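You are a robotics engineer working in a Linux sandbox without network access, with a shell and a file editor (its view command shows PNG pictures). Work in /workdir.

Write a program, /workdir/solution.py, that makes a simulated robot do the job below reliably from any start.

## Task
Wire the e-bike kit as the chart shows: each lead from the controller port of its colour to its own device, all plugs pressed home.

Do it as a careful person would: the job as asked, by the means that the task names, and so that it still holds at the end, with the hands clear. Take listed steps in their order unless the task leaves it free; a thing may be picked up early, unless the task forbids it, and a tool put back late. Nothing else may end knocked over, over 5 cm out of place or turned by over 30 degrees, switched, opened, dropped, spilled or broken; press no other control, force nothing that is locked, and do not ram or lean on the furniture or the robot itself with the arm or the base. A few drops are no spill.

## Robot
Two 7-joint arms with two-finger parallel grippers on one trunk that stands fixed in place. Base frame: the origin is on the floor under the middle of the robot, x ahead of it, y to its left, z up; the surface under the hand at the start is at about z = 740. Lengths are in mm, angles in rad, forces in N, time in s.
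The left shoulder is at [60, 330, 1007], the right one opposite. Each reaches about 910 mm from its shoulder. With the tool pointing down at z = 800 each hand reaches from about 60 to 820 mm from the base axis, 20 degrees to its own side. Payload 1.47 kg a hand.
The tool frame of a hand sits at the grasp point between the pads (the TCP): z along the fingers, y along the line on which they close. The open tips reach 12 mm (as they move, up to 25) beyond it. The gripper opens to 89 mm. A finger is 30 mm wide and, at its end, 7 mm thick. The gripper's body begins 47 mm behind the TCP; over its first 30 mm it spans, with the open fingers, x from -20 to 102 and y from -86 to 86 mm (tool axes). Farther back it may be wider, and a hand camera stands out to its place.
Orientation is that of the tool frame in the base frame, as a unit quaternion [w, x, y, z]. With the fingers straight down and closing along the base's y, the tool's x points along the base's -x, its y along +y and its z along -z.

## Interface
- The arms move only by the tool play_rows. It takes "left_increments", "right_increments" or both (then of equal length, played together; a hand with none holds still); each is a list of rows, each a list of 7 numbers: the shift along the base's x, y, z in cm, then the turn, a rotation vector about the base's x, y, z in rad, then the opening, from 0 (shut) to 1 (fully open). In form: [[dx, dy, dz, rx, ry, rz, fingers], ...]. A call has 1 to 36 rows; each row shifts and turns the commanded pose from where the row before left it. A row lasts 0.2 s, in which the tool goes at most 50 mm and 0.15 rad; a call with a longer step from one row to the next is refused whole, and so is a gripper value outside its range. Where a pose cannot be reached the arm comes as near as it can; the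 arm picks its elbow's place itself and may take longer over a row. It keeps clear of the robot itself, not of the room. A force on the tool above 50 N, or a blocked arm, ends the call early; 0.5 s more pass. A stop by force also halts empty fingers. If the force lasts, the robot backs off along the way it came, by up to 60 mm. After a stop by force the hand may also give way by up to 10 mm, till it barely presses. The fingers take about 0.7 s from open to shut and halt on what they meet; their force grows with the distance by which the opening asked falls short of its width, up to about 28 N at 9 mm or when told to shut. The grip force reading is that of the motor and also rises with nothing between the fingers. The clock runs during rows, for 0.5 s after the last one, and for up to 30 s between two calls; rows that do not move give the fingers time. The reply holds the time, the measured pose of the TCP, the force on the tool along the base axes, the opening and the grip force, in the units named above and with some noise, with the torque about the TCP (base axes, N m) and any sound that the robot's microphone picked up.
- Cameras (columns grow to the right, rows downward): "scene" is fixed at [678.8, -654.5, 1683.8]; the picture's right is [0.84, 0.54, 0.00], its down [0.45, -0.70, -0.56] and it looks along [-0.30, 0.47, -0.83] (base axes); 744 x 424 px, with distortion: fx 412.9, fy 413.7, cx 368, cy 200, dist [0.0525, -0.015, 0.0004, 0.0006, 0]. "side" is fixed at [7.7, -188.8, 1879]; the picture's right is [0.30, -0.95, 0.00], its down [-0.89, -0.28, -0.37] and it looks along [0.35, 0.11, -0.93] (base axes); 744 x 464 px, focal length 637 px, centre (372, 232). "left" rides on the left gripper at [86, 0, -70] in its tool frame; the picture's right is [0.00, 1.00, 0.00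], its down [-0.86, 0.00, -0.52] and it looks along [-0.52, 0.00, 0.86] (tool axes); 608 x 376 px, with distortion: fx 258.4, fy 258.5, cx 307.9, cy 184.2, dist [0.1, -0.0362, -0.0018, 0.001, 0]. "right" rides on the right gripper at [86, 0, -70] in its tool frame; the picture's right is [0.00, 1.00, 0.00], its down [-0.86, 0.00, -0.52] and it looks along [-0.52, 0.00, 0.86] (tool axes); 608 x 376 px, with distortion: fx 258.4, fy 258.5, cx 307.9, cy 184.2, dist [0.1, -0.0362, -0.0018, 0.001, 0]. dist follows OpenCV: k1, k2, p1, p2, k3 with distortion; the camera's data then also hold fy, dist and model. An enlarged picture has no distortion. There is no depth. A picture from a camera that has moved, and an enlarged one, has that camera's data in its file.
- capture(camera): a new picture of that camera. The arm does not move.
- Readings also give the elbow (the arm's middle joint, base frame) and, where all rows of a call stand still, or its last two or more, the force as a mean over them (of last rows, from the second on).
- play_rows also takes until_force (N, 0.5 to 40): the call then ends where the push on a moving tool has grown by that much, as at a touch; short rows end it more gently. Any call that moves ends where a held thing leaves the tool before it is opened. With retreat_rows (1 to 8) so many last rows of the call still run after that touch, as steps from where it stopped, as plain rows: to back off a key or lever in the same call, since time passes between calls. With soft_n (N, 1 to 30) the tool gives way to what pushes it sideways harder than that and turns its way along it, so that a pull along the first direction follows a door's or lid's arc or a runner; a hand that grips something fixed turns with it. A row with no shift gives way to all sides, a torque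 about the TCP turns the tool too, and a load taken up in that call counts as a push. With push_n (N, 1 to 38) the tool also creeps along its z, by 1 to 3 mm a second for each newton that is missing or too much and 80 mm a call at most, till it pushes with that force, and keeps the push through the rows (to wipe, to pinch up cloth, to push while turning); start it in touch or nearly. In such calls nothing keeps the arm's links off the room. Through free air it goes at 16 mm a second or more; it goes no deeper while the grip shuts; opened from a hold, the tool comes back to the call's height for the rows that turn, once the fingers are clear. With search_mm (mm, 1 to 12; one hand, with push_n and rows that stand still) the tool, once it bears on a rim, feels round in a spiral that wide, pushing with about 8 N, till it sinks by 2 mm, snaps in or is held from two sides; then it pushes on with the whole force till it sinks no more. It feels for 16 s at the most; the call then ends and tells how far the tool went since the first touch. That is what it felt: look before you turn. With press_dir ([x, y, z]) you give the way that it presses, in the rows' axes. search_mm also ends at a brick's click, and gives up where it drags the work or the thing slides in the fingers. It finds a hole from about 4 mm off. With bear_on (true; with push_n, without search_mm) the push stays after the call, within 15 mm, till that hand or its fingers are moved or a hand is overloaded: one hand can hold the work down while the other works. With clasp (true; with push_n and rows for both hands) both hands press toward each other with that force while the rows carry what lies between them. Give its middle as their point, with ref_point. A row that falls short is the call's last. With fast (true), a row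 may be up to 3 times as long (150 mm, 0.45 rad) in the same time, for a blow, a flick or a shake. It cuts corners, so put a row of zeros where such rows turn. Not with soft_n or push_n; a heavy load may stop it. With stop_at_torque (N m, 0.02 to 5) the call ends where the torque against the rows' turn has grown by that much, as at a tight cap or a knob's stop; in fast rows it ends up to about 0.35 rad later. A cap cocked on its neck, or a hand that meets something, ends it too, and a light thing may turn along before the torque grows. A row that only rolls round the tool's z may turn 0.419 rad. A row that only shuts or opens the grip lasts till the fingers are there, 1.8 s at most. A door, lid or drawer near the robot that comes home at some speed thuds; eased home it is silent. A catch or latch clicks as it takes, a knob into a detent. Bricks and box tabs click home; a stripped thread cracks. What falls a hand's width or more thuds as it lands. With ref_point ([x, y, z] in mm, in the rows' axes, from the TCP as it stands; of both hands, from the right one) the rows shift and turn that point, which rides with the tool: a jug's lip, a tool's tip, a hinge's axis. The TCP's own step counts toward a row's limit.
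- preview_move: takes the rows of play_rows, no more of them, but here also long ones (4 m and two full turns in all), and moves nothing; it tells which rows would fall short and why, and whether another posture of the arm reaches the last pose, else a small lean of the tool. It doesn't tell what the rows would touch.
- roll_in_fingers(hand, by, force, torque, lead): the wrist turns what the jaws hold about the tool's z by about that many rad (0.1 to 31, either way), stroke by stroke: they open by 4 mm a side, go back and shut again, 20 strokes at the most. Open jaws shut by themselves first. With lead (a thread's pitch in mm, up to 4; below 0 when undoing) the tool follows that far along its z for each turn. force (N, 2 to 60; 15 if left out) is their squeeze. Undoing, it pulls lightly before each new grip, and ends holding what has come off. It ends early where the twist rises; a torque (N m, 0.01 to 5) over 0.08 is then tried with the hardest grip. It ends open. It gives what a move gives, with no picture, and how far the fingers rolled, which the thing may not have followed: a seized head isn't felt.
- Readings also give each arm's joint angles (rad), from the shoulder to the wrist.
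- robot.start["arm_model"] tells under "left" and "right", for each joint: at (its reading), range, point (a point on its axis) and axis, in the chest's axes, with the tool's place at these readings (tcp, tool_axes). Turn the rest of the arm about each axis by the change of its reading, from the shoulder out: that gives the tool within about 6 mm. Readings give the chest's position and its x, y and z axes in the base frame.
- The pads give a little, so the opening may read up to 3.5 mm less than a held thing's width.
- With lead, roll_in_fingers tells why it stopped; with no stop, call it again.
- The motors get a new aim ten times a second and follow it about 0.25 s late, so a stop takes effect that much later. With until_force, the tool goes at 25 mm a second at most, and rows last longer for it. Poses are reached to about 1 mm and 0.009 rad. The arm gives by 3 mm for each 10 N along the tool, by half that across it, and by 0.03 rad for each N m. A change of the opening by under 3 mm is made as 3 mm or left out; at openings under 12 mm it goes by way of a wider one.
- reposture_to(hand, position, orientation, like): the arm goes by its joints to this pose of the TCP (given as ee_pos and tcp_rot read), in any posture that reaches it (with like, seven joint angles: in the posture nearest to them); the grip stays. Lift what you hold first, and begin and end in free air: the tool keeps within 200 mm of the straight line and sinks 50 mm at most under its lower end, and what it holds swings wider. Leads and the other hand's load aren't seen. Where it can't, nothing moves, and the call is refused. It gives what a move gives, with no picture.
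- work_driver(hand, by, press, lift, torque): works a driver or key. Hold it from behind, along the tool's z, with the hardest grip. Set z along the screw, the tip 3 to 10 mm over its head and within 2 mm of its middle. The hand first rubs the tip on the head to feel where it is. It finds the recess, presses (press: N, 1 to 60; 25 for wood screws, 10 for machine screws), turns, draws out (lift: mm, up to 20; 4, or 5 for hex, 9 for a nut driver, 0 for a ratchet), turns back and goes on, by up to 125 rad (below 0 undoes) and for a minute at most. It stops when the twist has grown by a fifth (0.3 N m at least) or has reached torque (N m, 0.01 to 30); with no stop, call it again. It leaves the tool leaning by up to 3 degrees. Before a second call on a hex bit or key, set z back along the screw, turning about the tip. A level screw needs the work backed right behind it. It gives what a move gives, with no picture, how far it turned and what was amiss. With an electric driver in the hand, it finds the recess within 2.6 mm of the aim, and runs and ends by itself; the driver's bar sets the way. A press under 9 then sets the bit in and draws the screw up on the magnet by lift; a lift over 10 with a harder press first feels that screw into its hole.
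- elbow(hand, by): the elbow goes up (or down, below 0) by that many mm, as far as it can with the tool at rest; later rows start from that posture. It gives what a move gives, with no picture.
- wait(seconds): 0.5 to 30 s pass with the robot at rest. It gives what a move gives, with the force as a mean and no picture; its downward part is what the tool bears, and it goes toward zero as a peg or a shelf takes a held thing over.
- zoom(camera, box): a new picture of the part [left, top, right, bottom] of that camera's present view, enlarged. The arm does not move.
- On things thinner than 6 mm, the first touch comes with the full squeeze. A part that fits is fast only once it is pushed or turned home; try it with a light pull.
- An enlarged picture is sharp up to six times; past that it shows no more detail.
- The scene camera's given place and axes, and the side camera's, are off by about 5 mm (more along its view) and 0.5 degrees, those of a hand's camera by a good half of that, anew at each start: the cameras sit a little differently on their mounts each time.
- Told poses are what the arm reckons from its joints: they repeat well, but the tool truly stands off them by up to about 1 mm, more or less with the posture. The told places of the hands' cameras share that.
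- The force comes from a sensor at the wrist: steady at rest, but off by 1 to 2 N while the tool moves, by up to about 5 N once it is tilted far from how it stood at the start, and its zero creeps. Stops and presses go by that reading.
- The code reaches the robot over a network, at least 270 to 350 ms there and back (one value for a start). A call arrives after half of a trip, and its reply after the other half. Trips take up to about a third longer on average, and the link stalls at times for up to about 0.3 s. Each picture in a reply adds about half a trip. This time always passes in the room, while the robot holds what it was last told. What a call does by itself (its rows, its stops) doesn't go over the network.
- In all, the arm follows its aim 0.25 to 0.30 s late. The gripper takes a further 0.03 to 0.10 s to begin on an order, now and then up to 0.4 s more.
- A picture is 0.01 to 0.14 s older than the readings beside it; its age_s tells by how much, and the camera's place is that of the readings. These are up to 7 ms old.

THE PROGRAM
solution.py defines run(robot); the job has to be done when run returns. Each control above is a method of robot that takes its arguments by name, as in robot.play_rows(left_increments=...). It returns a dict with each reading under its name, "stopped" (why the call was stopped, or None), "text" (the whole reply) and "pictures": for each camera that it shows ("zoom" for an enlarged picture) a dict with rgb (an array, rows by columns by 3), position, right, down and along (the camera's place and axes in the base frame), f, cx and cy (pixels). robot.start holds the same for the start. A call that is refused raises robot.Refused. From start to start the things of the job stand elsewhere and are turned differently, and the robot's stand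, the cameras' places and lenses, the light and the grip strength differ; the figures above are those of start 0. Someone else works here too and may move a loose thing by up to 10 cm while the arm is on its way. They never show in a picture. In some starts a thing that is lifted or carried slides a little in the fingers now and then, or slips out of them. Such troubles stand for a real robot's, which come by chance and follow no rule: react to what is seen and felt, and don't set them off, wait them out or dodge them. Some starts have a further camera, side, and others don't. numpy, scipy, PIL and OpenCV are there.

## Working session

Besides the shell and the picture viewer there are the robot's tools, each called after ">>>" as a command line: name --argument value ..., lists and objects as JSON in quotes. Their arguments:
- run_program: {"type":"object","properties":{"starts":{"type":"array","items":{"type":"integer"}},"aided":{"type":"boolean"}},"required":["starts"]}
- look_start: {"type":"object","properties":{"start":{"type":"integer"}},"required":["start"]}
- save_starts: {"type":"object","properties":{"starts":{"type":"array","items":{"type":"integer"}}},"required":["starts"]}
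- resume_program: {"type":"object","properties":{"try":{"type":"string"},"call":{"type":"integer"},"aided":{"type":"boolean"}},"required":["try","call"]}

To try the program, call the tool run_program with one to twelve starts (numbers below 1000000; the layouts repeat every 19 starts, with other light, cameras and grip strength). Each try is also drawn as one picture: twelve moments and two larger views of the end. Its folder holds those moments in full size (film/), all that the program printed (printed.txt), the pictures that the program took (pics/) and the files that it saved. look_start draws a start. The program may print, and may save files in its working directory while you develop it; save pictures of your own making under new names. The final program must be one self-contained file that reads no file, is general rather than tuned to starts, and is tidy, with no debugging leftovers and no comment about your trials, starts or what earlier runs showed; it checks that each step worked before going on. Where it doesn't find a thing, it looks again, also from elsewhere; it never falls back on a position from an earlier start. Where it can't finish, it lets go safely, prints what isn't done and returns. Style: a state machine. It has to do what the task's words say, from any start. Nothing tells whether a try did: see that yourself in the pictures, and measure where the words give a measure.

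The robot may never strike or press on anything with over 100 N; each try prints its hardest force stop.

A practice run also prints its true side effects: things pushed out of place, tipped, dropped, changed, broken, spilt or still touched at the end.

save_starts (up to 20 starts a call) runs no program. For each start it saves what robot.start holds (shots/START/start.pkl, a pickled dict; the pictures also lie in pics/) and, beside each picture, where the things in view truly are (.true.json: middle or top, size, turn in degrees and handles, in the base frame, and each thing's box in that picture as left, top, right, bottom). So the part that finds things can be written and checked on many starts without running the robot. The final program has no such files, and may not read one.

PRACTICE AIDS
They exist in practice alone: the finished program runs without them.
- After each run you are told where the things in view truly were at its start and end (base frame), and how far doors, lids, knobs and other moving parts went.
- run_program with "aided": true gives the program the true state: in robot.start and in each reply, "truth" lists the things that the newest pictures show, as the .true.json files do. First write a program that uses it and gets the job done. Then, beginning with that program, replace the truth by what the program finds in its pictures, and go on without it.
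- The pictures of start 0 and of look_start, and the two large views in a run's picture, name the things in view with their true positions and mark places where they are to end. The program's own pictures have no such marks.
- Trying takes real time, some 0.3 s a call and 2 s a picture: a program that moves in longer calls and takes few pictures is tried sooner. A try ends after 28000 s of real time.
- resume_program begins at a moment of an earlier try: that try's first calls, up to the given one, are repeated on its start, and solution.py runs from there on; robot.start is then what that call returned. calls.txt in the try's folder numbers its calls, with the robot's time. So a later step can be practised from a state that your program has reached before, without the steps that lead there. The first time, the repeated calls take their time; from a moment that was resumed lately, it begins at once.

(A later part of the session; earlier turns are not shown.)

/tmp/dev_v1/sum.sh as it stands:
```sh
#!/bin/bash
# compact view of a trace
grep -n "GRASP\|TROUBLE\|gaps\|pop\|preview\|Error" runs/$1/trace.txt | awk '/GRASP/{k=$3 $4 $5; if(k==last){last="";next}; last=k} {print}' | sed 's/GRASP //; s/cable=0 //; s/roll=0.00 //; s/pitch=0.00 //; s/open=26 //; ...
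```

```bash
cd /workdir && cat dev/p5_plan.py
```

```text
# ---------------------------------------------------------------- planning
FLOAT = 0.7  # the gap kept between the fingertips and the table
GRIP_BEHIND = 6.0  # the pads' middle behind a plug's, so that its face stands clear of them
PITCH = {"battery": -0.16, "headlamp": -0.08}  # the hand leans back from these tall devices
USUAL_HOLD = np.array([GRIP_BEHIND, 0.0, TIP_BEYOND_TCP + FLOAT - PLUG_RADIUS])
CARRY_HEIGHT = 62.0
MOST_SETBACKS = 12
PULL_BEHIND = 60.0  # a carried plug drags its lead as if by this point behind it...
PULL_LENGTH = 303.0  # ...with the other plug so far from that point
LINE_UP = PLUG_FACE + PIN_LENGTH + 8.0  # a plug's middle out from its port's face before the push


@lru_cache(maxsize=None)
def hand_outline(opening):
    """Points on the outside of a hand, in its tool frame."""
    points = []
    for up in np.arange(0.0, 141.0, 4.0):
        deep = np.interp(up, [0, 4, 45, 50, 64, 72, 100], [11, 16, 16, 10, 10, 25, 32])
        wide = opening / 2 + np.interp(up, [0, 11, 12, 37, 45, 68, 80, 90], [7, 7, 14, 14, 16, 52, 52, 44])
        points += [(x, y, up) for x in (-deep, 0.0, deep) for y in (-wide, 0.0, wide)]
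    points += product((-56.0, -44.0), (-28.0, 0.0, 28.0), (103.0, 115.0, 140.0))
    points += product((70.0, 92.0, 114.0), (-25.0, 0.0, 25.0), (93.0, 105.0, 120.0))
    points += product((40.0, 55.0), (-12.0, 12.0), (112.0, 125.0))
    return np.array(points) * [1, 1, -1] + TIP_BEYOND_TCP * UP


def lowest_point(pose, opening):
    """The height over the table of the hand's lowest point."""
    return pose.place[2] + (hand_outline(opening) @ pose.axes()[2]).min() - TABLE_Z


def patch(place, yaw, along, across):
    """Points 2 mm apart over a rectangle on the table, given by its ranges along and across a heading."""
    grid = np.stack(np.meshgrid(np.arange(*along, 2.0), np.arange(*across, 2.0)), -1).reshape(-1, 2)
    return place + grid @ [heading(yaw), heading(yaw + np.pi / 2)]


@dataclass(frozen=True)
class Grasp:
    """A way to take a lead: by its plug, or by its cable so far from the plug."""
    hand: str
    plug: Plug
    on_cable: float
    spot: np.ndarray
    yaw: float
    opening: float
    roll: float = 0.0
    pitch: float = 0.0
    port: str = None  # where the plug goes; None if it is only to be laid elsewhere
    lane: float = 85.0  # how far out from the ports it is carried
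    after: tuple = ()  # the leads that are to be wired before this one

    def pose(self):
        """The hand just off the table, with the spot between its pads."""
        lean = self.roll * heading(self.yaw) + self.pitch * heading(self.yaw + np.pi / 2)
        pose = Pose(self.spot, self.yaw, lean)
        corner = 10.0 * np.sign(self.pitch) if self.on_cable else 0.0
        bite = np.array([corner, 0.0, TIP_BEYOND_TCP - (self.spot[2] - TABLE_Z) + FLOAT])
        pose = pose.shifted(-pose.axes() @ bite)
        down = pose.axes()[:, 2]
        return pose.shifted(down * (FLOAT - lowest_point(pose, self.opening)) / down[2])

    def for_plug(self, plug):
        """The same grasp by the plug, where that is now seen."""
        yaw = plug.yaw if np.cos(self.yaw - plug.yaw) > 0.0 else plug.yaw + np.pi
        return replace(self, plug=plug, spot=plug.place - GRIP_BEHIND * heading(plug.yaw), yaw=yaw)


class Planner:
    """Chooses what to take next, how to take it and where to bring it."""

    def __init__(self, arms, boards):
        self.arms, self.boards, self.board = arms, boards, boards["right"]
        self.seated = set()
        self.loose = {}
        self.overview = None
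        self.failures = []
        self.setbacks = dict.fromkeys(COLOURS, 0)

    def open_ports(self, colour):
        return [port for port in (colour, CHART[colour]) if port not in self.seated]

    def wired(self):
        return [colour for colour in COLOURS if not self.open_ports(colour)]

    def other_plugs(self, plug):
        return [other for plugs in self.loose.values() for other in plugs if other.colour != plug.colour]

    def partner(self, plug):
        """The lead's other plug, guessed if it is not seen; None once that is seated."""
        if len(self.open_ports(plug.colour)) < 2:
            return None
        if len(self.loose[plug.colour]) < 2:
            return Plug(plug.colour, plug.place - CABLE_LENGTH * heading(plug.yaw), plug.yaw + np.pi, 0.0, covered=True)
        return max(self.loose[plug.colour], key=lambda other: np.linalg.norm(other.place - plug.place))

    def anchor(self, colour):
        """Where the cable leaves the lead's seated plug, if one of the two is seated."""
        ports = {colour, CHART[colour]} & self.seated
        return self.board.point(PORTS[ports.pop()], PLUG_FACE + PLUG_TAIL, PORT_HEIGHT) if ports else None

    def clearance(self, pose, opening):
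        """How far the hand stays off the kit and its seated plugs."""
        blocks = BLOCKS + [(PORTS[port] - PLUG_RADIUS, PORTS[port] + PLUG_RADIUS, 40.0, PORT_HEIGHT + PLUG_RADIUS)
                           for port in self.seated]
        right, left, out, top = np.array(blocks).T[..., None]
        u, d, h = self.board.local(pose.place + hand_outline(opening) @ pose.axes().T)
        return np.maximum(np.maximum(right - u, u - left), np.maximum(d - out, h - top)).min()

    def effort(self, grasp):
        """What a grasp costs for the arm and by the kit's nearness; infinite if it is not possible."""
        pose = grasp.pose()
        strain = max(self.arms.strain(grasp.hand, p) for p in (pose, pose.at_height(SAFE_Z)))
        if strain > 1.0:
            return np.inf
        clearance = self.clearance(pose, grasp.opening)
        if clearance < 3.0:
            return np.inf
        return 0.5 * strain + 2.0 / clearance + 3.0 * abs(grasp.roll) + abs(grasp.pitch) + 6.0 / grasp.opening

    def clutter(self, grasp):
        """What a grasp costs by the other leads under the fingers and by failures at the same spot."""
        wide = grasp.opening / 2 + 9.0
        under = patch(grasp.spot, grasp.yaw, (-18.0, 18.1), (-wide, wide))
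        area = 4.0 * np.sum(self.overview.others(grasp.plug.colour, under) > 0.4)
        for other in filter(None, self.other_plugs(grasp.plug) + [self.partner(grasp.plug)]):
            body = other.place + np.linspace(-12.0, 14.0, 5)[:, None] * heading(other.yaw)
            if np.linalg.norm((under[:, None] - body)[..., :2], axis=-1).min() < 5.0:
                area += 900.0
        failed = sum(np.linalg.norm((grasp.spot - spot)[:2]) < 15.0 for spot in self.failures)
        return area / (40.0 if grasp.on_cable else 300.0) + 1.5 * failed

    def seat_pose(self, hand, port, held, out, aside=0.0, above=0.0):
        """The hand's pose with the plug that it holds at held (tool frame) in line with a port, so far out from it."""
        board = self.boards[hand]
        target = board.point(PORTS[port] + aside, out, PORT_HEIGHT + above)
        left = heading(board.yaw + np.pi / 2)
        outward = np.sign((board.port(port) - self.arms.shoulder[hand]) @ left)
        for roll in np.arange(0.0, 0.31, 0.05):
            pose = Pose(target, board.yaw, outward * roll * heading(board.yaw) + PITCH.get(port, 0.0) * left)
            home = pose.shifted(board.port(port) - target - pose.axes() @ held)
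            if self.arms.strain(hand, home) < 0.9:
                break
        return pose.shifted(-pose.axes() @ held)

    def port_effort(self, hand, port):
        pose = self.seat_pose(hand, port, USUAL_HOLD, PLUG_FACE)
        strain = self.arms.strain(hand, pose)
        return np.inf if strain > 1.0 else 0.5 * strain + 6.0 * abs(pose.lean @ heading(pose.yaw))

    def buried(self, colours, place):
        """From 0 to 1, how far a place on the table lies within the loop that one of these leads forms when wired."""
        u, d, _ = self.board.local(place)
        worst = 0.0
        for colour in colours:
            ends = np.array([PORTS[colour], PORTS[CHART[colour]]])
            half = np.ptp(ends) / 2
            bulge = np.sqrt(2 * (CABLE_LENGTH / np.pi) ** 2 - half ** 2) + PLUG_FACE + PLUG_TAIL + 8.0
            aside, out = abs(u - ends.mean()) / half, max(d, 1.0) / bulge
            size = (aside ** 2.5 + out ** 2.5) ** 0.4
            outside = (size - 1.0) * size ** 1.5 / np.hypot(aside ** 1.5 / half, out ** 1.5 / bulge)
            worst = max(worst, min(1.0, (40.0 - outside) / 20.0))
        return worst

    def plug_grasps(self, plug, port=None, backwards=False):
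        blank = Grasp("", plug, 0.0, plug.place, plug.yaw + np.pi * backwards, 0.0, pitch=PITCH.get(port, 0.0), port=port)
        shapes = [(26.0, 0.0), (21.0, 0.0), (21.0, 0.08), (21.0, -0.08), (20.0, 0.15), (20.0, -0.15)]
        return [replace(blank.for_plug(plug), hand=hand, opening=opening, roll=roll)
                for hand in HANDS for opening, roll in shapes]

    def cable_grasps(self, plug):
        tail = plug.place - PLUG_TAIL * heading(plug.yaw)
        trail = follow_cable(self.overview, plug.colour, tail, plug.yaw + np.pi, 240.0)
        grasps = []
        for i in range(2, len(trail) - 2):
            if None not in trail[i - 2:i + 3]:
                chord = trail[i - 2][0] - trail[i + 2][0]
                spot = np.append(trail[i][0][:2], TABLE_Z + CABLE_RADIUS)
                for hand, flip, skew, pitch in product(HANDS, (0.0, np.pi), (0.0, 0.35, -0.35), (0.0, 0.3, -0.3)):
                    grasp = Grasp(hand, plug, PLUG_TAIL + (i + 1) * CABLE_STEP, spot,
                                  np.arctan2(chord[1], chord[0]) + flip + skew, 20.0, pitch=pitch)
                    grasps.append((2.0 * abs(skew) + grasp.on_cable / 60.0, grasp))
        return grasps

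    def ways_to_port(self, plug, port):
        """Grasps that bring this plug straight into a port, with their costs."""
        reach = {hand: self.port_effort(hand, port) for hand in HANDS}
        ways = [(reach[grasp.hand] + self.effort(grasp), grasp) for grasp in self.plug_grasps(plug, port)
                if reach[grasp.hand] < np.inf and not plug.covered]
        ways = [(cost, self.clutter(grasp), grasp) for cost, grasp in ways if cost < np.inf]
        return [(cost + clutter, grasp) for cost, clutter, grasp in ways if clutter < 2.9]

    def prospect(self, plug, ports, earlier):
        """What it would cost to wire a plug that came to lie like this, after the earlier leads."""
        grasps = [grasp for port in ports for grasp in self.plug_grasps(plug, port) if grasp.opening > 25.0]
        cost = min([4.0] + [self.effort(grasp) + self.port_effort(grasp.hand, grasp.port) for grasp in grasps])
        around = patch(plug.place, plug.yaw, (-32.0, 34.0), (-28.0, 29.0))
        cost += np.sum(self.overview.others(plug.colour, around) > 0.4) / 60.0
        out = self.board.local(plug.place)[1]
        return cost + 6.0 * self.buried(earlier, plug.place) + max(0.0, (100.0 - out) / 25.0, (out - 235.0) / 20.0)

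    def aftermath(self, plug, port, lane):
        """What wiring a lead's first plug by this lane costs by where it leaves the second."""
        partner, (other_port,) = self.partner(plug), set(self.open_ports(plug.colour)) - {port}
        corners = [plug.place - PULL_BEHIND * heading(plug.yaw)]
        corners += [self.board.point(PORTS[port], out + PULL_BEHIND, PLUG_RADIUS) for out in (lane, LINE_UP)]
        place = partner.place
        for pull in np.concatenate([np.linspace(a, b, 15) for a, b in zip(corners, corners[1:])]):
            trail = place - pull
            place = pull + trail * min(1.0, PULL_LENGTH / np.linalg.norm(trail))
        lies = self.board.local(plug.place)[0] - self.board.local(partner.place)[0]
        cost = 3.0 * (lies * (PORTS[port] - PORTS[other_port]) < 0.0) + 3.0 * (1.0 - np.linalg.norm(trail) / PULL_LENGTH)
        if np.linalg.norm(place - partner.place) < 70.0:
            return cost + min([8.0] + [0.5 * way[0] for way in self.ways_to_port(partner, other_port)])
        dragged = Plug(plug.colour, place, np.arctan2(trail[1], trail[0]), 1.0)
        return cost + self.prospect(dragged, [other_port], self.wired())

    def ways_to_wire(self, plug):
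        ways = []
        for port in self.open_ports(plug.colour):
            direct, cost, lane = self.ways_to_port(plug, port), 0.0, Grasp.lane
            if direct and self.partner(plug):
                cost, lane = min((self.aftermath(plug, port, lane) + abs(lane - 140.0) / 200.0, lane)
                                 for lane in (100.0, 140.0, 180.0, 220.0))
            ways += [(cost + own, replace(grasp, lane=lane)) for own, grasp in direct]
        return ways

    def ways_to_shift(self, plug, after=()):
        """The best few grasps that serve to lay this plug elsewhere, with their costs."""
        ways = self.cable_grasps(plug)
        if not plug.covered:
            ways += [(0.3 * back, grasp) for back in (False, True) for grasp in self.plug_grasps(plug, None, back)]
        rated = []
        for cost, grasp in sorted(ways, key=first):
            if len(rated) > 4 and cost > sorted(rated, key=first)[4][0]:
                break
            cost += self.effort(grasp)
            if cost < np.inf:
                rated.append((cost + self.clutter(grasp), replace(grasp, after=after)))
        return sorted(rated, key=first)[:4]

    def orders(self):
        """For each lead the best order of work that begins with it, the best of them first.  An order is good when
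        the wired leads come to lie on few of the loose ones; a lead that is begun is finished before the next."""
        leads = [colour for colour, plugs in self.loose.items() if plugs]
        ranks = np.array(list(permutations(range(len(leads)))))
        cost = np.zeros(len(ranks))
        for i, colour in enumerate(leads):
            ends = [plug.place for plug in self.loose[colour]]
            parts = [(1.0, end) for end in ends] + [(0.25, place) for place in np.linspace(ends[0], ends[-1], 7)[1:-1]]
            for weight, place in parts:
                cost += weight * ((ranks < ranks[:, [i]]) * [self.buried([lead], place) for lead in leads]).max(1)
            begun, missing = len(self.open_ports(colour)) == 1, len(ends) < len(self.open_ports(colour))
            cost += (ranks[:, i] == 0) * (3.0 * missing - 6.0 * begun + 7.0 * (self.setbacks[colour] // 4))
        best = {}
        for rank in ranks[np.argsort(cost)]:
            order = [leads[i] for i in np.argsort(rank)]
            best.setdefault(tuple(order[:1]), order)
        return [order for order in best.values() if order]

    def next_grasps(self):
        """Grasps worth trying, the best first: plugs that a lead would bury are laid aside before it is wired."""
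        for careful, order in product((True, False), self.orders()):
            plugs = self.loose[order[0]]
            blockers = [plug for plug in self.other_plugs(plugs[0]) if self.buried(order[:1], plug.place) > 0.5]
            if blockers and careful:
                ways = [way for plug in blockers if self.setbacks[plug.colour] < MOST_SETBACKS // 2
                        for way in self.ways_to_shift(plug, tuple(order[:order.index(plug.colour)]))]
            else:
                wiring = [self.ways_to_wire(plug) for plug in plugs]
                ways = sorted((way for direct in wiring for way in direct), key=first)[:6]
                for plug, direct in zip(plugs, wiring):
                    if not (direct and ways[0][0] < 6.0):
                        ways += [(cost + (9.0 if direct else 3.0), grasp) for cost, grasp in self.ways_to_shift(plug)]
            yield from (grasp for _, grasp in sorted(ways, key=first) if self.setbacks[grasp.plug.colour] < MOST_SETBACKS)

    def carry_way(self, grasp, pose, held):
        """From the table up, clear of the kit, along the front of it and down before the port."""
        lifted = pose.shifted((CARRY_HEIGHT - PLUG_RADIUS) * UP)
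        clear = lifted.shifted(-max(0.0, 95.0 - self.board.local(pose.place)[1]) * heading(self.board.yaw))
        way = [self.seat_pose(grasp.hand, grasp.port, held, out, above=CARRY_HEIGHT - PORT_HEIGHT)
               for out in (grasp.lane, LINE_UP)]
        return [lifted, clear] + way + [self.seat_pose(grasp.hand, grasp.port, held, LINE_UP)]

    def laying_poses(self, grasp):
        """Hand poses at the table that would leave the plug free and fit to be taken, the best first."""
        plug, partner, anchor = grasp.plug, self.partner(grasp.plug), self.anchor(grasp.plug.colour)
        far_end = partner.place if partner else anchor
        earlier, (u, _, h) = self.wired() + list(grasp.after), self.board.local(grasp.spot)
        leash, options = np.linalg.norm((plug.place - grasp.spot)[:2]), []
        for aside, out in product(np.arange(-240.0, 241.0, 30.0), np.arange(90.0, 266.0, 25.0)):
            spot = self.board.point(u + aside, out, h)
            span = np.linalg.norm(spot - far_end) + grasp.on_cable
            away = plug.place - spot if grasp.on_cable else spot - far_end
            if anchor is not None and span > CABLE_LENGTH - 30.0 or np.linalg.norm(away) < leash + 45.0:
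                continue
            yaw = np.arctan2(away[1], away[0])
            laid = Plug(plug.colour, spot + leash * heading(yaw) + (PLUG_RADIUS - h) * UP, yaw, 1.0)
            swing = 0.0 if grasp.on_cable else wrap(yaw - plug.yaw)
            cost = np.linalg.norm(spot - grasp.spot) / 300.0 + abs(span - CABLE_LENGTH) / 200.0 + 0.2 * abs(swing)
            options.append((cost + 6.0 * self.buried(earlier, laid.place), cost, laid,
                            replace(grasp, spot=spot, yaw=grasp.yaw + swing)))
        rated = []
        for _, cost, laid, laying in sorted(options, key=first)[:60]:
            cable = np.linspace(laying.spot, far_end, 30)
            cost += sum(np.linalg.norm(cable - other.place, axis=1).min() < 22.0 for other in self.other_plugs(plug))
            cost += self.effort(laying) + self.prospect(laid, self.open_ports(plug.colour), earlier)
            if cost < np.inf:
                rated.append((cost, laying.pose()))
        return [pose for _, pose in sorted(rated, key=first)[:5]]
```

```bash
cd /workdir && cat dev/p3_board.py dev/p4_leads.py
```

```text
# ---------------------------------------------------------------- seeing the board
def colour_shares(rgb, ground):
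    """For each lead colour, how much of each pixel it fills, given how the bare table looks there."""
    ratio = rgb / np.maximum(ground, 8.0)
    balanced = ratio * TABLE_RGB
    total = balanced.sum(-1, keepdims=True)
    tint = (balanced - total * TABLE_RGB / TABLE_RGB.sum()) / (total + 25.0)
    tints = LEAD_RGB / LEAD_RGB.sum(1, keepdims=True) - TABLE_RGB / TABLE_RGB.sum()
    lengths = np.linalg.norm(tints, axis=1)
    along = tint @ (tints / lengths[:, None]).T
    white = COLOURS.index("white")
    along[..., white] = -1.0
    best = along.max(-1, keepdims=True)
    shares = np.where(along == best, np.clip(along / lengths / 0.75, 0.0, 1.0), 0.0)
    pale = np.clip((ratio[..., 2] - 1.1) / 0.5, 0.0, 1.0) * np.clip((ratio.min(-1) - 0.85) / 0.15, 0.0, 1.0)
    shares[..., white] = pale
    return shares.astype(np.float32)


@dataclass(frozen=True)
class Board:
    """The kit's frame: u to the left along the row of ports, d out from their faces, h up from the table."""
    x: float
    y: float
    yaw: float

    def point(self, u, d, h):
        u, d, h = (np.asarray(v, float)[..., None] for v in (u, d, h))
        return [self.x, self.y, TABLE_Z] + u * heading(self.yaw + np.pi / 2) - d * heading(self.yaw) + h * UP

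    def local(self, points):
        offset = np.asarray(points) - [self.x, self.y, TABLE_Z]
        return offset @ heading(self.yaw + np.pi / 2), -offset @ heading(self.yaw), offset[..., 2]

    def port(self, name):
        return self.point(PORTS[name], 0.0, PORT_HEIGHT)


def find_controller(view):
    """Roughly where the board is, from the row of coloured ports; None if the picture does not show it."""
    cell = 2.0
    xs, ys = np.arange(300.0, 850.0, cell), np.arange(-800.0, 800.0, cell)
    points = np.stack(np.broadcast_arrays(xs[:, None], ys, TABLE_Z + PORT_HEIGHT), -1)
    rgb, seen = sample(view.rgb, view.project(points)), view.shows(points)
    warm = seen & (rgb[..., 0] > 1.15 * rgb[..., 2]) & (rgb[..., 2] > 40.0)
    if warm.sum() < 1000:
        return None
    shares = cv2.blur(colour_shares(rgb, np.median(rgb[warm], axis=0)), (7, 3))
    best, found = 0.3, None
    for yaw in np.radians(np.arange(-20.0, 20.1, 2.0)):
        fits = [ndimage.shift(shares[..., i], -PORTS[colour] * heading(yaw + np.pi / 2)[:2] / cell, order=0)
                for i, colour in enumerate(COLOURS) if colour != "white"]
        score = (np.min(fits, 0) + np.mean(fits, 0)) / 2 * (np.min(fits, 0) > 0.15)
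        i, j = np.unravel_index(np.argmax(cv2.blur(score, (3, 3))), score.shape)
        if score[i, j] > best:
            best, found = score[i, j], Board(xs[i], ys[j], yaw)
    return found


def find_port(view, board, name, reach):
    """The pixel of a port's middle, sought within reach of where the board puts it; None if it is not clear."""
    cell, half = 0.5, 15.0
    span = np.arange(-half - reach, half + reach + cell, cell)
    points = board.point(PORTS[name] + span[None, :], 0.0, PORT_HEIGHT + span[:, None])
    if not view.shows(points).all() or view.behind_fingers(board.port(name), WIDE_OPEN):
        return None
    patch = sample(view.rgb, view.project(points))
    radius = np.hypot(*np.meshgrid(*[np.arange(-half, half + cell, cell)] * 2))
    if name in COLOURS:
        ring, around, outer = LEAD_RGB[COLOURS.index(name)], 0.75 * np.float32([235, 232, 225]), 12.5
    else:
        ring, around, outer = np.full(3, 170.0), np.full(3, 45.0), 10.0
    template = np.select([radius[..., None] < 3.2, radius[..., None] < outer], [np.full(3, 30.0), ring], around)
    template = cv2.GaussianBlur(template.astype(np.float32), (0, 0), 1.5)
    match = cv2.matchTemplate(patch, template, cv2.TM_CCOEFF_NORMED)
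    row, column = np.unravel_index(np.argmax(match), match.shape)
    if match[row, column] < 0.65 or min(row, column) == 0 or max(row, column) == len(match) - 1:
        return None
    offset = [(at + (line[0] - line[2]) / (2 * (line[0] - 2 * line[1] + line[2]))) * cell - reach
              for at, line in ((column, match[row, column - 1:column + 2]), (row, match[row - 1:row + 2, column]))]
    return view.project(board.point(PORTS[name] + offset[0], 0.0, PORT_HEIGHT + offset[1]))


def fit_board(views, board):
    """The board that best explains the ports in these views; None if they show too few of them."""
    for reach in (16.0, 5.0):
        sightings = [(view, name, find_port(view, board, name, reach)) for view in views for name in PORTS]
        sightings = [s for s in sightings if s[2] is not None]
        if len({name for _, name, _ in sightings}) < 5:
            return None

        def misfit(trial):
            return np.concatenate([view.project(Board(*trial).port(name)) - pixel for view, name, pixel in sightings])

        board = Board(*optimize.least_squares(misfit, [board.x, board.y, board.yaw], loss="soft_l1",
                                              x_scale=[1.0, 1.0, 0.003]).x)
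    return board


# ---------------------------------------------------------------- seeing the leads
CLEAR_LIKENESS = 0.72
CABLE_STEP = 6.0


@dataclass
class Plug:
    colour: str
    place: np.ndarray
    yaw: float
    likeness: float
    covered: bool = False


def plug_outline(along, across, slant, softness):
    """How much of the lead's colour a plug puts at these places of a level plane through its axis, and where that
    tells nothing because of the pin.  slant is how far the line of sight moves, along and across, per mm of height."""
    height = np.linspace(-PLUG_RADIUS, PLUG_RADIUS, 11)[:, None]
    a, off_axis = along - slant[0] * height, np.hypot(across - slant[1] * height, height)
    depth = np.minimum(np.interp(a, *PLUG_PROFILE) - off_axis, PLUG_FACE - a).max(0)
    pin = np.minimum(PIN_RADIUS + 1.0 - off_axis, PIN_LENGTH / 2 + 1.5 - np.abs(a - PLUG_FACE - PIN_LENGTH / 2)).max(0)
    return np.clip(0.5 + depth / softness, 0.0, 1.0), pin > 0.0


class TableMap:
    """Part of the table as one picture shows it, laid out in the board's frame and split into the leads' colours."""

    def __init__(self, view, board, opening, u_range, d_range, cell=1.0, height=PLUG_RADIUS):
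        self.view, self.board, self.cell, self.height = view, board, cell, height
        self.us, self.ds = np.arange(*u_range, cell), np.arange(*d_range, cell)
        self.points = board.point(self.us[None, :], self.ds[:, None], height)
        self.seen = view.shows(self.points) & ~view.behind_fingers(self.points, opening)
        self.seen &= self.ds[:, None] < TABLE_DEPTH
        self.rgb = sample(view.rgb, view.project(self.points))
        self.shares = colour_shares(self.rgb, self.bare_table()) * self.seen[..., None]
        on_plate = (self.ds[:, None] < PLATE_OUT + 4.0) & (np.abs(self.us) < PLATE_END + 12.0)
        orange = self.shares[..., COLOURS.index("orange")]
        orange[on_plate] = np.clip((orange[on_plate] - 0.7) / 0.3, 0.0, 1.0)

    def bare_table(self):
        """The table's colour at each place, with its shadows and without the leads."""
        table = self.seen & (self.ds[:, None] > PLATE_OUT + 4.0)
        if not table.any():
            return TABLE_RGB
        usual = np.median(self.rgb[table], axis=0)
        ratio = self.rgb / np.maximum(usual, 8.0)
        table &= (np.ptp(ratio, axis=-1) < 0.25 * ratio.mean(-1)) & (ratio.mean(-1) > 0.3)
        if not table.any():
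            return usual
        stride = max(1, round(2.0 / self.cell))
        nearest = ndimage.distance_transform_edt(~table[::stride, ::stride], return_distances=False,
                                                 return_indices=True)
        filled = self.rgb[::stride, ::stride][tuple(nearest)].astype(np.uint8)
        return cv2.resize(cv2.medianBlur(filled, 25), self.rgb.shape[1::-1]).astype(np.float32)

    def pixels(self, points):
        u, d, _ = self.board.local(points)
        return np.stack([u - self.us[0], d - self.ds[0]], -1) / self.cell

    def sees(self, points):
        return sample(self.seen.view(np.uint8), self.pixels(points)) > 0

    def behind(self, point):
        """Where something above the map's level shows in the map."""
        ray = point - self.view.place
        return self.view.place + ray * (TABLE_Z + self.height - self.view.place[2]) / ray[2]

    def own(self, colour, points):
        return sample(self.shares, self.pixels(points))[..., COLOURS.index(colour)]

    def others(self, colour, points):
        shares = sample(self.shares, self.pixels(points))
        return np.delete(shares, COLOURS.index(colour), axis=-1).max(-1)

    def fit_plug(self, colour, place, yaw):
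        """The plug that best fits the picture near a guess."""
        near = self.seen & (np.linalg.norm(self.points - place, axis=-1) < 36.0)
        offsets, shares = self.points[near] - place, self.shares[near]
        close = np.abs(offsets @ heading(yaw + np.pi / 2)) < 17.0
        offsets, shares = offsets[close], shares[close]
        if len(offsets) < 100:
            return Plug(colour, place, yaw, 0.0)
        own = np.clip((shares[:, COLOURS.index(colour)] - 0.15) / 0.7, 0.0, 1.0)
        foreign = np.delete(shares, COLOURS.index(colour), axis=1) > 0.5
        sight = self.view.place - place
        softness = 1.0 + 1.5 * np.linalg.norm(sight) / self.view.focal[0]

        def compare(trial):
            axes = np.array([heading(trial[2]), heading(trial[2] + np.pi / 2)])
            along, across = axes @ (offsets - [trial[0], trial[1], 0.0]).T
            model, pin = plug_outline(along, across, axes @ sight / sight[2], softness)
            weight = np.where(pin, 0.3, 1.0) * np.clip((30.0 + along) / 6.0, 0.4, 1.0)
            return model, np.where(foreign.any(1), 0.4, weight) * (own - model), along

        trial = optimize.least_squares(lambda t: compare(t + 50.0)[1], np.array([0.0, 0.0, yaw]) - 50.0,
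                                       diff_step=[4e-3, 4e-3, 4e-4], x_scale=[1.0, 1.0, 0.08], max_nfev=12).x + 50.0
        model, misfit, along = compare(trial)
        area = model.sum() * self.cell ** 2
        likeness = (1.0 - np.sum(misfit ** 2) / max(model.sum(), 1.0)) * min(1.0, area / 380.0)
        on_top, beside = foreign[(model > 0.9) & (along > -PLUG_TAIL)].sum(0), foreign[model < 0.1].sum(0)
        covered = np.minimum(on_top, beside).max() * self.cell ** 2 > 12.0
        return Plug(colour, place + [trial[0], trial[1], 0.0], float(wrap(trial[2])), likeness, covered)

    def axis_at(self, colour, place):
        """The heading, either way, along which the lead runs here."""
        yaws = np.linspace(0.0, np.pi, 18, endpoint=False)
        bar = np.stack(np.meshgrid(np.arange(-16.0, 16.1, 2.0), [-3.0, 0.0, 3.0]), -1).reshape(-1, 2)
        filled = [self.own(colour, place + bar @ [heading(a), heading(a + np.pi / 2)]).sum() for a in yaws]
        return yaws[np.argmax(filled)]

    def plugs(self, colour):
        """Everything here that clearly looks like a plug of this colour."""
        own = self.shares[..., COLOURS.index(colour)]
        thick = cv2.GaussianBlur(own, (0, 0), 4.5 / self.cell)
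        thick[cv2.blur(own, (round(40.0 / self.cell),) * 2) > 0.6] = 0.0
        found = []
        for _ in range(6):
            at = np.unravel_index(np.argmax(thick), thick.shape)
            if thick[at] < 0.5:
                break
            place = self.points[at]
            thick[np.linalg.norm(self.points - place, axis=-1) < 24.0] = 0.0
            axis = self.axis_at(colour, place)
            found.append(max((self.fit_plug(colour, place - 2.0 * heading(a), a) for a in (axis, axis + np.pi)),
                             key=lambda plug: plug.likeness))
        return [plug for plug in found if plug.likeness > CLEAR_LIKENESS]

    def loose_ends(self, colour):
        """Places where a cable of this colour stops in plain view, each taken for a plug that cannot be made out."""
        untraced = cv2.GaussianBlur(self.shares[..., COLOURS.index(colour)], (0, 0), 2.0 / self.cell)
        found = []
        for _ in range(4):
            at = np.unravel_index(np.argmax(untraced), untraced.shape)
            if untraced[at] < 0.3:
                break
            seed, axis = self.points[at], self.axis_at(colour, self.points[at])
            halves = [[(seed, course + np.pi)] + list(filter(None, follow_cable(self, colour, seed, course, 420.0)))
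                      for course in (axis, axis + np.pi)]
            for place, _ in halves[0] + halves[1]:
                cv2.circle(untraced, tuple(int(v) for v in self.pixels(place)), round(14.0 / self.cell), 0.0, -1)
            for place, back in (half[-1] for half in halves if len(halves[0] + halves[1]) > 12):
                if self.sees(place - 25.0 * heading(back)):
                    guess = place + 10.0 * heading(back)
                    likeness = self.fit_plug(colour, guess, back + np.pi).likeness
                    found.append(Plug(colour, guess, float(wrap(back + np.pi)), likeness, covered=True))
        return found


def follow_cable(sight, colour, place, course, length):
    """Steps along a cable from a place and a first course: (place, heading back), or None where it is hidden."""
    bends = np.radians(np.arange(-37.5, 38.0, 7.5))
    ahead = np.array([4.0, 7.0, 10.0, 13.0, 16.0])
    trail, courses, lost = [], [course] * 3, 0
    while len(trail) * CABLE_STEP < length and lost <= 3:
        rays = place + ahead[None, :, None] * np.array([heading(course + b) for b in bends])[:, None]
        fit = np.maximum(sight.own(colour, rays), 0.3 * sight.others(colour, rays)).mean(1) - 0.2 * bends ** 2
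        course += bends[np.argmax(fit)]
        if abs(course - courses[-3]) > 1.65:
            return trail[:-1]
        courses.append(course)
        place = place + CABLE_STEP * heading(course)
        section = place + np.arange(-4.0, 4.1)[:, None] * heading(course + np.pi / 2)
        weight = sight.own(colour, section) ** 2
        lost = 0 if weight.max() > 0.08 else lost + 1
        if not lost:
            place = weight @ section / weight.sum()
        trail.append(None if lost else (place, course + np.pi))
    return trail


class Overview:
    """The whole working area, from maps that each answer for the part nearest to their camera."""

    def __init__(self, maps):
        self.maps = maps

    def read(self, values, points):
        best, result = np.inf, 0.0
        for part in self.maps:
            distance = np.where(part.sees(points), np.linalg.norm(points - part.view.place, axis=-1), np.inf)
            result, best = np.where(distance < best, values(part), result), np.minimum(distance, best)
        return result

    def own(self, colour, points):
        return self.read(lambda part: part.own(colour, points), points)

    def others(self, colour, points):
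        return self.read(lambda part: part.others(colour, points), points)

    def loose_plugs(self, colour, seated):
        """The plugs of a lead that lie on the table, given the places of those that sit in their ports."""
        found = []
        for search, apart in ((TableMap.plugs, 15.0), (TableMap.loose_ends, 45.0)):
            if len(found) + len(seated) == 2:
                break
            rated = [(plug.likeness - np.linalg.norm(plug.place - part.view.place) / 3000.0, plug)
                     for part in self.maps for plug in search(part, colour)
                     if all(np.linalg.norm(plug.place - part.behind(place)) > apart for place in seated)]
            for _, plug in sorted(rated, key=lambda pair: -pair[0]):
                if len(found) + len(seated) < 2 and all(np.linalg.norm(plug.place - p.place) > apart for p in found):
                    found.append(plug)
        return found
```

```bash
cd /workdir && cat dev/t_trace.py dev/sum.sh dev/show.py dev/pushes.py dev/plan_test.py; ls; ls -d runs/* tries/* 2>/dev/null | tail -30
```

```text
# ---- development tracing only
import pickle as _pk, traceback as _tb
CAP=1800
_LOG=open('trace.txt','w'); _SNAP=[]
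def _log(*a): print(*a,file=_LOG,flush=True)
np.set_printoptions(precision=1,suppress=True,linewidth=200)
def _loc(j,p): return '(%.0f,%.0f,%.1f)'%tuple(j.board.local(p)) if j.board else str(p)
class _Proxy:
    def __init__(s,r): s._r=r; s.start=r.start; s.Refused=r.Refused; s.n=0; s.job=None
    def __getattr__(s,k):
        f=getattr(s._r,k)
        def g(**kw):
            s.n+=1; r=f(**kw)
            if r.get('clock',0)>CAP: raise RuntimeError('sim time cap')
            if k=='play_rows':
                h='left' if 'left_increments' in kw else 'right'; rows=kw[h+'_increments']
                _log('     #%d t%.0f %s n%d uf=%s -> %s F%s w%.1f j7 %.2f %s %s'%(s.n,r['clock'],h[0],len(rows),kw.get('until_force'),_loc(s.job,np.array(r[h+'_ee_pos'])),r[h+'_contact_force'],r[h+'_grip_width'],r[h+'_joint angles'][6],'HEARD %s'%r['heard'] if r.get('heard') else '',('STOP '+r['stopped'][:70]) if r['stopped'] else ''))
            elif k=='preview_move':
                if 'every row' not in r['text']: _log('     #%d preview'%s.n,r['text'][:200].replace('\n',' '))
            else: _log('     #%d %s %s'%(s.n,k,kw.get('camera')))
            return r
        return g
def _wrap(name):
    f=getattr(Job,name)
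    def g(j):
        n0=j.arms.robot.n; _FITS.clear(); _log('== %s #%d'%(name.upper(),n0)); r=f(j); P=j.planner
        if name=='survey' and P: _log('   boards',P.boards,j.arms.mount)
        if name=='look' and r is State.CHOOSE:
            _log('   loose',' '.join('%s%s/%.0f/%.2f%s'%(p.colour[0],_loc(j,p.place)[:-5]+')',np.degrees(p.yaw),p.likeness,'C'*bool(p.covered)) for ps in P.loose.values() for p in ps))
            _SNAP.append(dict(n=j.arms.robot.n,views=[(m.view.picture,np.concatenate([m.view.mount]),m.us[0],m.us[-1]) for m in P.overview.maps],seated=set(P.seated),loose=[(p.colour,p.place,p.yaw,p.likeness,p.covered) for ps in P.loose.values() for p in ps],failures=list(P.failures),setbacks=dict(P.setbacks),close=[]))
        if name in('choose','aim') and r in(State.AIM,State.TAKE):
            G=j.grasp; _log('   GRASP %s %s port=%s cable=%.0f spot=%s yaw=%.0f open=%.0f roll=%.2f pitch=%.2f lane=%.0f like=%.2f'%(G.hand,G.plug.colour,G.port,G.on_cable,_loc(j,G.spot),np.degrees(G.yaw),G.opening,G.roll,G.pitch,G.lane,G.plug.likeness))
            if name=='choose': _SNAP[-1]['spot']=G.spot
        if name=='take' and r is not State.LET_GO: _log('   held',j.held)
        if name=='inspect': _log('   INSPECTED ->',r.name,len(P.seated),' '.join('%s:%.1f/%.2f'%(p.colour[0],j.board.local(p.place)[1]-14,p.likeness) for p in _FITS[-14:]))
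        if name=='push': _log('   PUSHED',r.name,'calls',j.arms.robot.n-n0,'grip',j.arms.reply[j.grasp.hand+'_grasp_force'])
        if (name,r.name) in (('aim','LET_GO'),('take','LET_GO'),('carry','LET_GO'),('carry','LAY_DOWN'),('push','LAY_DOWN'),('inspect','RESEAT'),('choose','LOOK'),('choose','INSPECT')): _log('   TROUBLE',name,'->',r.name,' '.join('%s/%.0f/%.2f%s'%(_loc(j,p.place),np.degrees(p.yaw),p.likeness,'C'*bool(p.covered)) for p in _FITS[:4]) if name=='aim' else '')
        return r
    setattr(Job,name,g)
for _s in State:
    if _s is not State.END: _wrap(_s.name.lower())
_FITS=[]; _fp=TableMap.fit_plug
def _fit(s,*a):
    p=_fp(s,*a); _FITS.append(p); return p
TableMap.fit_plug=_fit
_lk=Arms.look
def _look(s,hand,box=None):
    v=_lk(s,hand,box)
    if box and _SNAP: _SNAP[-1]['close'].append((hand,{k:(cv2.imencode('.png',x)[1] if k=='rgb' else x) for k,x in v.picture.items()},v.mount))
    return v
Arms.look=_look
_vi=View.__init__
def _vinit(s,picture,mount=(0.,)*6): _vi(s,picture,mount); s.mount=np.array(mount)
View.__init__=_vinit
def run(robot):
    p=_Proxy(robot); j=Job(p); p.job=j
    try: j.run()
    except Exception: _log(_tb.format_exc()); print(_tb.format_exc()[-600:])
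    for s in _SNAP:
        s['views']=[({k:(cv2.imencode('.png',v)[1] if k=='rgb' else v) for k,v in p.items()},m,a,b) for p,m,a,b in s['views']]
    if j.planner: _pk.dump(dict(snaps=_SNAP,board=(j.board.x,j.board.y,j.board.yaw),boards={h:(b.x,b.y,b.yaw) for h,b in j.planner.boards.items()},mount=j.arms.mount),open('snap.pkl','wb'))
#!/bin/bash
# compact view of a trace
grep -n "GRASP\|TROUBLE\|INSPECTED\|pop\|preview\|Error" runs/$1/trace.txt | awk '/GRASP/{k=$3 $4 $5; if(k==last){last="";next}; last=k} {print}' | sed 's/GRASP //; s/cable=0 //; s/roll=0.00 //; s/pitch=0.00 //; s/open=26 //; s/lane=85 //; s/,[72].0)/)/; s/  */ /g' | cut -c1-${2:-150}
import sys,pickle; sys.path.insert(0,'/workdir/dev')
from lib import *
from viz import draw
from mont import mont
def load(run):
    D=pickle.load(open(f'/workdir/runs/{run}/snap.pkl','rb')); D['B']=Board(*D['board']); return D
def maps_of(D,s):
    return [TableMap(View({**p,'rgb':cv2.imdecode(p['rgb'],1)},m),D['B'],WIDE_OPEN,(a,b+1),(-5,TABLE_DEPTH)) for p,m,a,b in s['views']]
if __name__=='__main__':
    D=load(sys.argv[1]); sel=[int(a) for a in sys.argv[2:]] or range(len(D['snaps'])); ims=[]
    sc=0.62 if len(sel)>4 else 1.2
    for i in sel:
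        s=D['snaps'][i]; im=draw(maps_of(D,s),[Plug(*p) for p in s['loose']],D['B'],u=(-600,600),d=(-5,300),scale=sc,marks=[s['spot']] if 'spot' in s else [])
        cv2.putText(im,'%d #%d'%(i,s['n']),(3,im.shape[0]-5),0,.5,(0,255,255),1); ims.append(im)
    mont(ims,'/tmp/m.png',2 if len(sel)>4 else 1)
import re,glob,sys,numpy as np
rows=[]
for f in sorted(glob.glob('runs/%s_*/trace.txt'%sys.argv[1])):
    L=open(f).read().split('\n')
    for i,l in enumerate(L):
        if 'GRASP' in l: g=l
        if l.startswith('== PUSH'):
            k=i+1; P=[]; tries=[]
            while not L[k].startswith(('   PUSHED','Trace')):
                m=re.search(r'\((\S+),(\S+),(\S+)\) F\[(\S+), (\S+), (\S+)\]',L[k])
                if 'uf=8' in L[k]: P=[]; tries.append(P)
                P.append([float(x) for x in m.groups()]+['snap' in L[k]]); k+=1
            for t,P in enumerate(tries):
                P=np.array(P); F=-(P[:,3]-P[0,3]); top=int(np.argmax(F)); sn=P[:,6].any()
                if F.max()<11: rows.append((f[9:16],t,sn,'weak',F.max())); continue
                at=lambda x: P[0,1]-np.interp(x,np.maximum.accumulate(F[:top+1]),P[:top+1,1])
                rows.append((f[9:16],t,sn,round(at(2.5),1),round(at(11)-at(2.5),1),round(F.max(),1),(P[0,1]-P[P[:,6]>0,1][0]) if sn else None,L[k].split()[-1]))
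ok=[r for r in rows if r[2] and r[3]!='weak']
for j,n in((3,'first touch'),(4,'advance to 11N'),(5,'peak'),(6,'at snap')): print(n,np.percentile([r[j] for r in ok],[0,5,25,50,75,95,100]))
print(len(ok),'ok; of them not first:',[(r[0],r[1]) for r in ok if r[1]], [r for r in rows if r[3]=='weak'][:5])
print('grip',{r[0]:r[7] for r in ok})
print('failed',[(r[0][5:-1],r[1],float(r[3]),float(r[4])) for r in rows if not r[2] and r[3]!='weak' and r[1]<3])
import sys,time; sys.path.insert(0,'/workdir/dev')
from show import *
def planner_at(run,i):
    D=load(run); s=D['snaps'][i]
    class Rb: start=pickle.load(open('/workdir/shots/%d/start.pkl'%(int(run.split('start')[1])%19),'rb'))
    P=Planner(Arms(Rb),{h:Board(*b) for h,b in D['boards'].items()})
    P.seated=set(s['seated']); P.overview=Overview(maps_of(D,s)); P.failures=s['failures']; P.setbacks.update(s.get('setbacks',{}))
    P.loose={c:[Plug(*p) for p in s['loose'] if p[0]==c] for c in COLOURS if P.open_ports(c)}
    return P
def desc(P,G): return '%s %s port=%s cable=%.0f spot=(%.0f,%.0f) yaw=%.0f open=%.0f roll=%.2f pitch=%.2f lane=%.0f'%(G.hand,G.plug.colour,G.port,G.on_cable,*P.board.local(G.spot)[:2],np.degrees(G.yaw),G.opening,G.roll,G.pitch,G.lane)
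if __name__=='__main__':
    for a in sys.argv[1:]:
        run,i=a.split(':'); P=planner_at(run,int(i)); t=time.time()
        print(a,' '.join(c[0] for c in P.orders()[0]))
        for k,G in enumerate(P.next_grasps()):
            print('   ',desc(P,G), [tuple(int(v) for v in P.board.local(p.place)[:2]) for p in P.laying_poses(G)[:2]] if not G.port else '','%.1fs'%(time.time()-t))
            if k>=0: break
dev
pics
runs
shots
solution.py
start0
runs/002_start15
runs/003_start0
runs/004_start5
runs/005_start0
runs/006_start0
runs/007_start0
runs/009_start0
runs/010_start0
runs/010_start11
runs/010_start17
runs/010_start5
runs/011_start9
runs/012_start9
runs/013_start0
runs/013_start1
runs/013_start2
runs/013_start3
runs/013_start4
runs/013_start9
runs/014_start9
runs/015_start9
runs/016_start9
runs/017_start17
runs/017_start2
runs/017_start3
runs/017_start4
runs/017_start5
runs/017_start9
```

```bash
cd /workdir && python3 dev/pushes.py 017; awk '/^== PUSH/{p=1} p{print} /PUSHED/{if(p){n++}; p=0; if(n>=2) exit}' runs/017_start2/trace.txt | cut -c1-130
```

```text
first touch [ 3.1   5.75  7.    8.1   9.65 10.85 13.  ]
advance to 11N [2.6   2.975 3.5   3.85  4.025 4.6   6.6  ]
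peak [11.6  13.   14.   14.75 15.1  15.8  16.1 ]
at snap [14.   14.   15.   17.   18.   19.25 22.  ]
76 ok; of them not first: [('start17', 2), ('start2/', 2), ('start3/', 4), ('start5/', 1), ('start5/', 2), ('start5/', 3)] [('start5/', 5, np.False_, 'weak', np.float64(-0.0))]
grip {'start17': '23.0', 'start2/': '27.8', 'start3/': '28.6', 'start4/': '23.9', 'start5/': '28.1', 'start9/': '28.1'}
failed [('1', 0, 5.2, 0.8), ('1', 1, 7.0, 0.0), ('2', 0, 6.0, 0.0), ('2', 1, 3.6, 1.4), ('3', 0, 5.1, 3.9), ('3', 1, 6.3, 3.7), ('3', 2, 5.0, 0.4), ('3', 0, 4.5, 4.5), ('3', 1, 4.6, 4.4), ('3', 2, 3.9, 1.1), ('3', 0, 7.8, 1.2), ('3', 1, 7.0, 1.0), ('3', 2, 9.9, 2.1), ('3', 0, 5.6, 3.6), ('3', 1, 6.6, 4.4), ('3', 2, 2.4, 2.6), ('3', 0, 4.4, 4.6), ('3', 1, 6.7, 3.3), ('3', 2, 3.0, 2.0), ('4', 0, 6.3, 2.8), ('4', 1, 4.0, 5.6), ('4', 2, 5.0, 1.0), ('4', 0, 4.6, 4.4), ('4', 1, 5.2, 4.8), ('4', 2, 1.4, 2.6), ('4', 0, 5.0, 4.2), ('4', 1, 5.1, 3.7), ('4', 2, 2.1, 2.9), ('4', 0, 5.8, 4.7), ('4', 1, 6.0, 4.3), ('4', 2, 3.0, 2.0), ('5', 0, 7.0, 3.2), ('5', 1, 6.1, 3.9), ('5', 2, 4.1, 1.9), ('5', 0, 6.5, 3.5), ('5', 0, 6.1, 2.9), ('5', 1, 4.2, 3.8), ('5', 2, 3.8, 2.2), ('5', 0, 4.2, 4.6), ('5', 1, 2.4, 7.6), ('5', 0, 5.2, 3.4), ('5', 1, 3.9, 4.6), ('5', 2, 2.2, 1.8), ('5', 0, 4.3, 4.7), ('5', 1, 6.1, 2.6), ('5', 2, 3.5, 2.4), ('5', 0, 7.3, 3.1), ('5', 1, 6.2, 4.1), ('5', 2, 4.7, 1.5), ('5', 0, 6.0, 0.7), ('5', 1, 4.5, 2.5), ('5', 2, 2.1, 2.0)]
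== PUSH #71
     #72 t183 l n1 uf=8.0 -> (72,37,58.2) F[-0.3, 0.1, -0.2] w14.4 j7 0.41  
     #73 t184 l n1 uf=None -> (71,31,57.8) F[-2.5, 0.5, 0.2] w14.4 j7 0.40  
     #74 t185 l n1 uf=None -> (71,31,58.0) F[-5.8, 0.2, 0.2] w14.4 j7 0.40  
     #75 t186 l n1 uf=None -> (71,31,58.1) F[-10.6, 1.8, 2.3] w14.4 j7 0.40  
     #76 t187 l n1 uf=None -> (71,31,58.3) F[-13.3, 1.3, 1.9] w14.4 j7 0.39  
     #77 t188 l n1 uf=None -> (71,31,58.0) F[-1.3, 0.0, -0.7] w14.4 j7 0.40  
     #78 t190 l n2 uf=None -> (72,38,58.3) F[-0.3, 0.0, -0.3] w14.4 j7 0.41  
     #79 t191 l n1 uf=8.0 -> (71,36,60.1) F[-0.2, 0.0, -0.5] w14.4 j7 0.41  
     #80 t192 l n1 uf=None -> (70,31,60.9) F[-3.7, 0.7, 0.6] w14.4 j7 0.41  
     #81 t193 l n1 uf=None -> (70,31,61.0) F[-7.0, 0.6, 0.7] w14.4 j7 0.40  
     #82 t194 l n1 uf=None -> (70,31,61.1) F[-11.5, 1.6, 2.7] w14.4 j7 0.41  
     #83 t195 l n1 uf=None -> (70,31,61.2) F[-11.5, 0.8, 0.3] w14.4 j7 0.40  
     #84 t196 l n1 uf=None -> (70,31,61.2) F[-15.1, 1.0, 1.7] w14.4 j7 0.40  
     #85 t197 l n1 uf=None -> (70,31,62.0) F[-1.2, 0.0, -0.6] w14.4 j7 0.40  
     #86 t198 l n2 uf=None -> (71,37,60.9) F[-0.2, 0.1, -0.2] w14.4 j7 0.40  
     #87 t199 l n2 uf=8.0 -> (71,37,54.1) F[-0.2, 0.0, -0.2] w14.4 j7 0.40  
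     #88 t200 l n1 uf=None -> (72,31,53.3) F[-1.9, 0.7, -1.3] w14.4 j7 0.39  
     #89 t202 l n1 uf=None -> (72,30,53.3) F[-3.6, 1.3, -1.9] w14.4 j7 0.39  
     #90 t203 l n1 uf=None -> (72,29,53.1) F[-5.6, 1.8, -0.6] w14.4 j7 0.39  
     #91 t204 l n1 uf=None -> (72,28,53.4) F[-7.1, 1.7, -0.3] w14.4 j7 0.38  
     #92 t205 l n1 uf=None -> (72,27,53.6) F[-9.5, 2.1, -0.6] w14.4 j7 0.38  
     #93 t206 l n1 uf=None -> (72,26,53.5) F[-12.4, 1.9, 0.5] w14.4 j7 0.38  
     #94 t207 l n1 uf=None -> (72,26,53.6) F[-13.5, 1.4, -0.4] w14.4 j7 0.38  
     #95 t208 l n1 uf=None -> (73,22,53.7) F[-9.3, -0.6, -2.6] w14.4 j7 0.37 HEARD snap 
     #96 t209 l n1 uf=None -> (73,22,53.3) F[0.6, -2.0, -4.3] w14.4 j7 0.38  
   PUSHED LET_GO calls 25 grip 27.8
== PUSH #114
     #115 t256 l n1 uf=8.0 -> (195,39,57.7) F[-0.4, -0.1, -0.2] w14.4 j7 0.31  
     #116 t257 l n1 uf=None -> (195,33,56.7) F[-2.1, 1.5, -0.8] w14.4 j7 0.30  
     #117 t258 l n1 uf=None -> (195,32,56.8) F[-4.2, 1.4, -1.0] w14.4 j7 0.30  
     #118 t260 l n1 uf=None -> (195,30,56.7) F[-7.3, 1.1, 0.7] w14.4 j7 0.29  
     #119 t261 l n1 uf=None -> (195,29,57.0) F[-8.0, 0.6, -0.8] w14.4 j7 0.29  
     #120 t262 l n1 uf=None -> (195,29,57.0) F[-9.6, 0.8, -0.2] w14.4 j7 0.29  
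     #121 t263 l n1 uf=None -> (196,28,57.0) F[-12.4, 0.5, 1.2] w14.4 j7 0.27  
     #122 t264 l n1 uf=None -> (196,27,57.6) F[-14.8, 1.4, 1.3] w14.4 j7 0.27  
     #123 t265 l n1 uf=None -> (196,24,57.2) F[-8.8, -0.9, -3.6] w14.4 j7 0.26 HEARD snap 
     #124 t266 l n1 uf=None -> (196,24,56.7) F[-1.3, 0.2, -2.0] w14.4 j7 0.27  
   PUSHED LET_GO calls 10 grip 27.9
```

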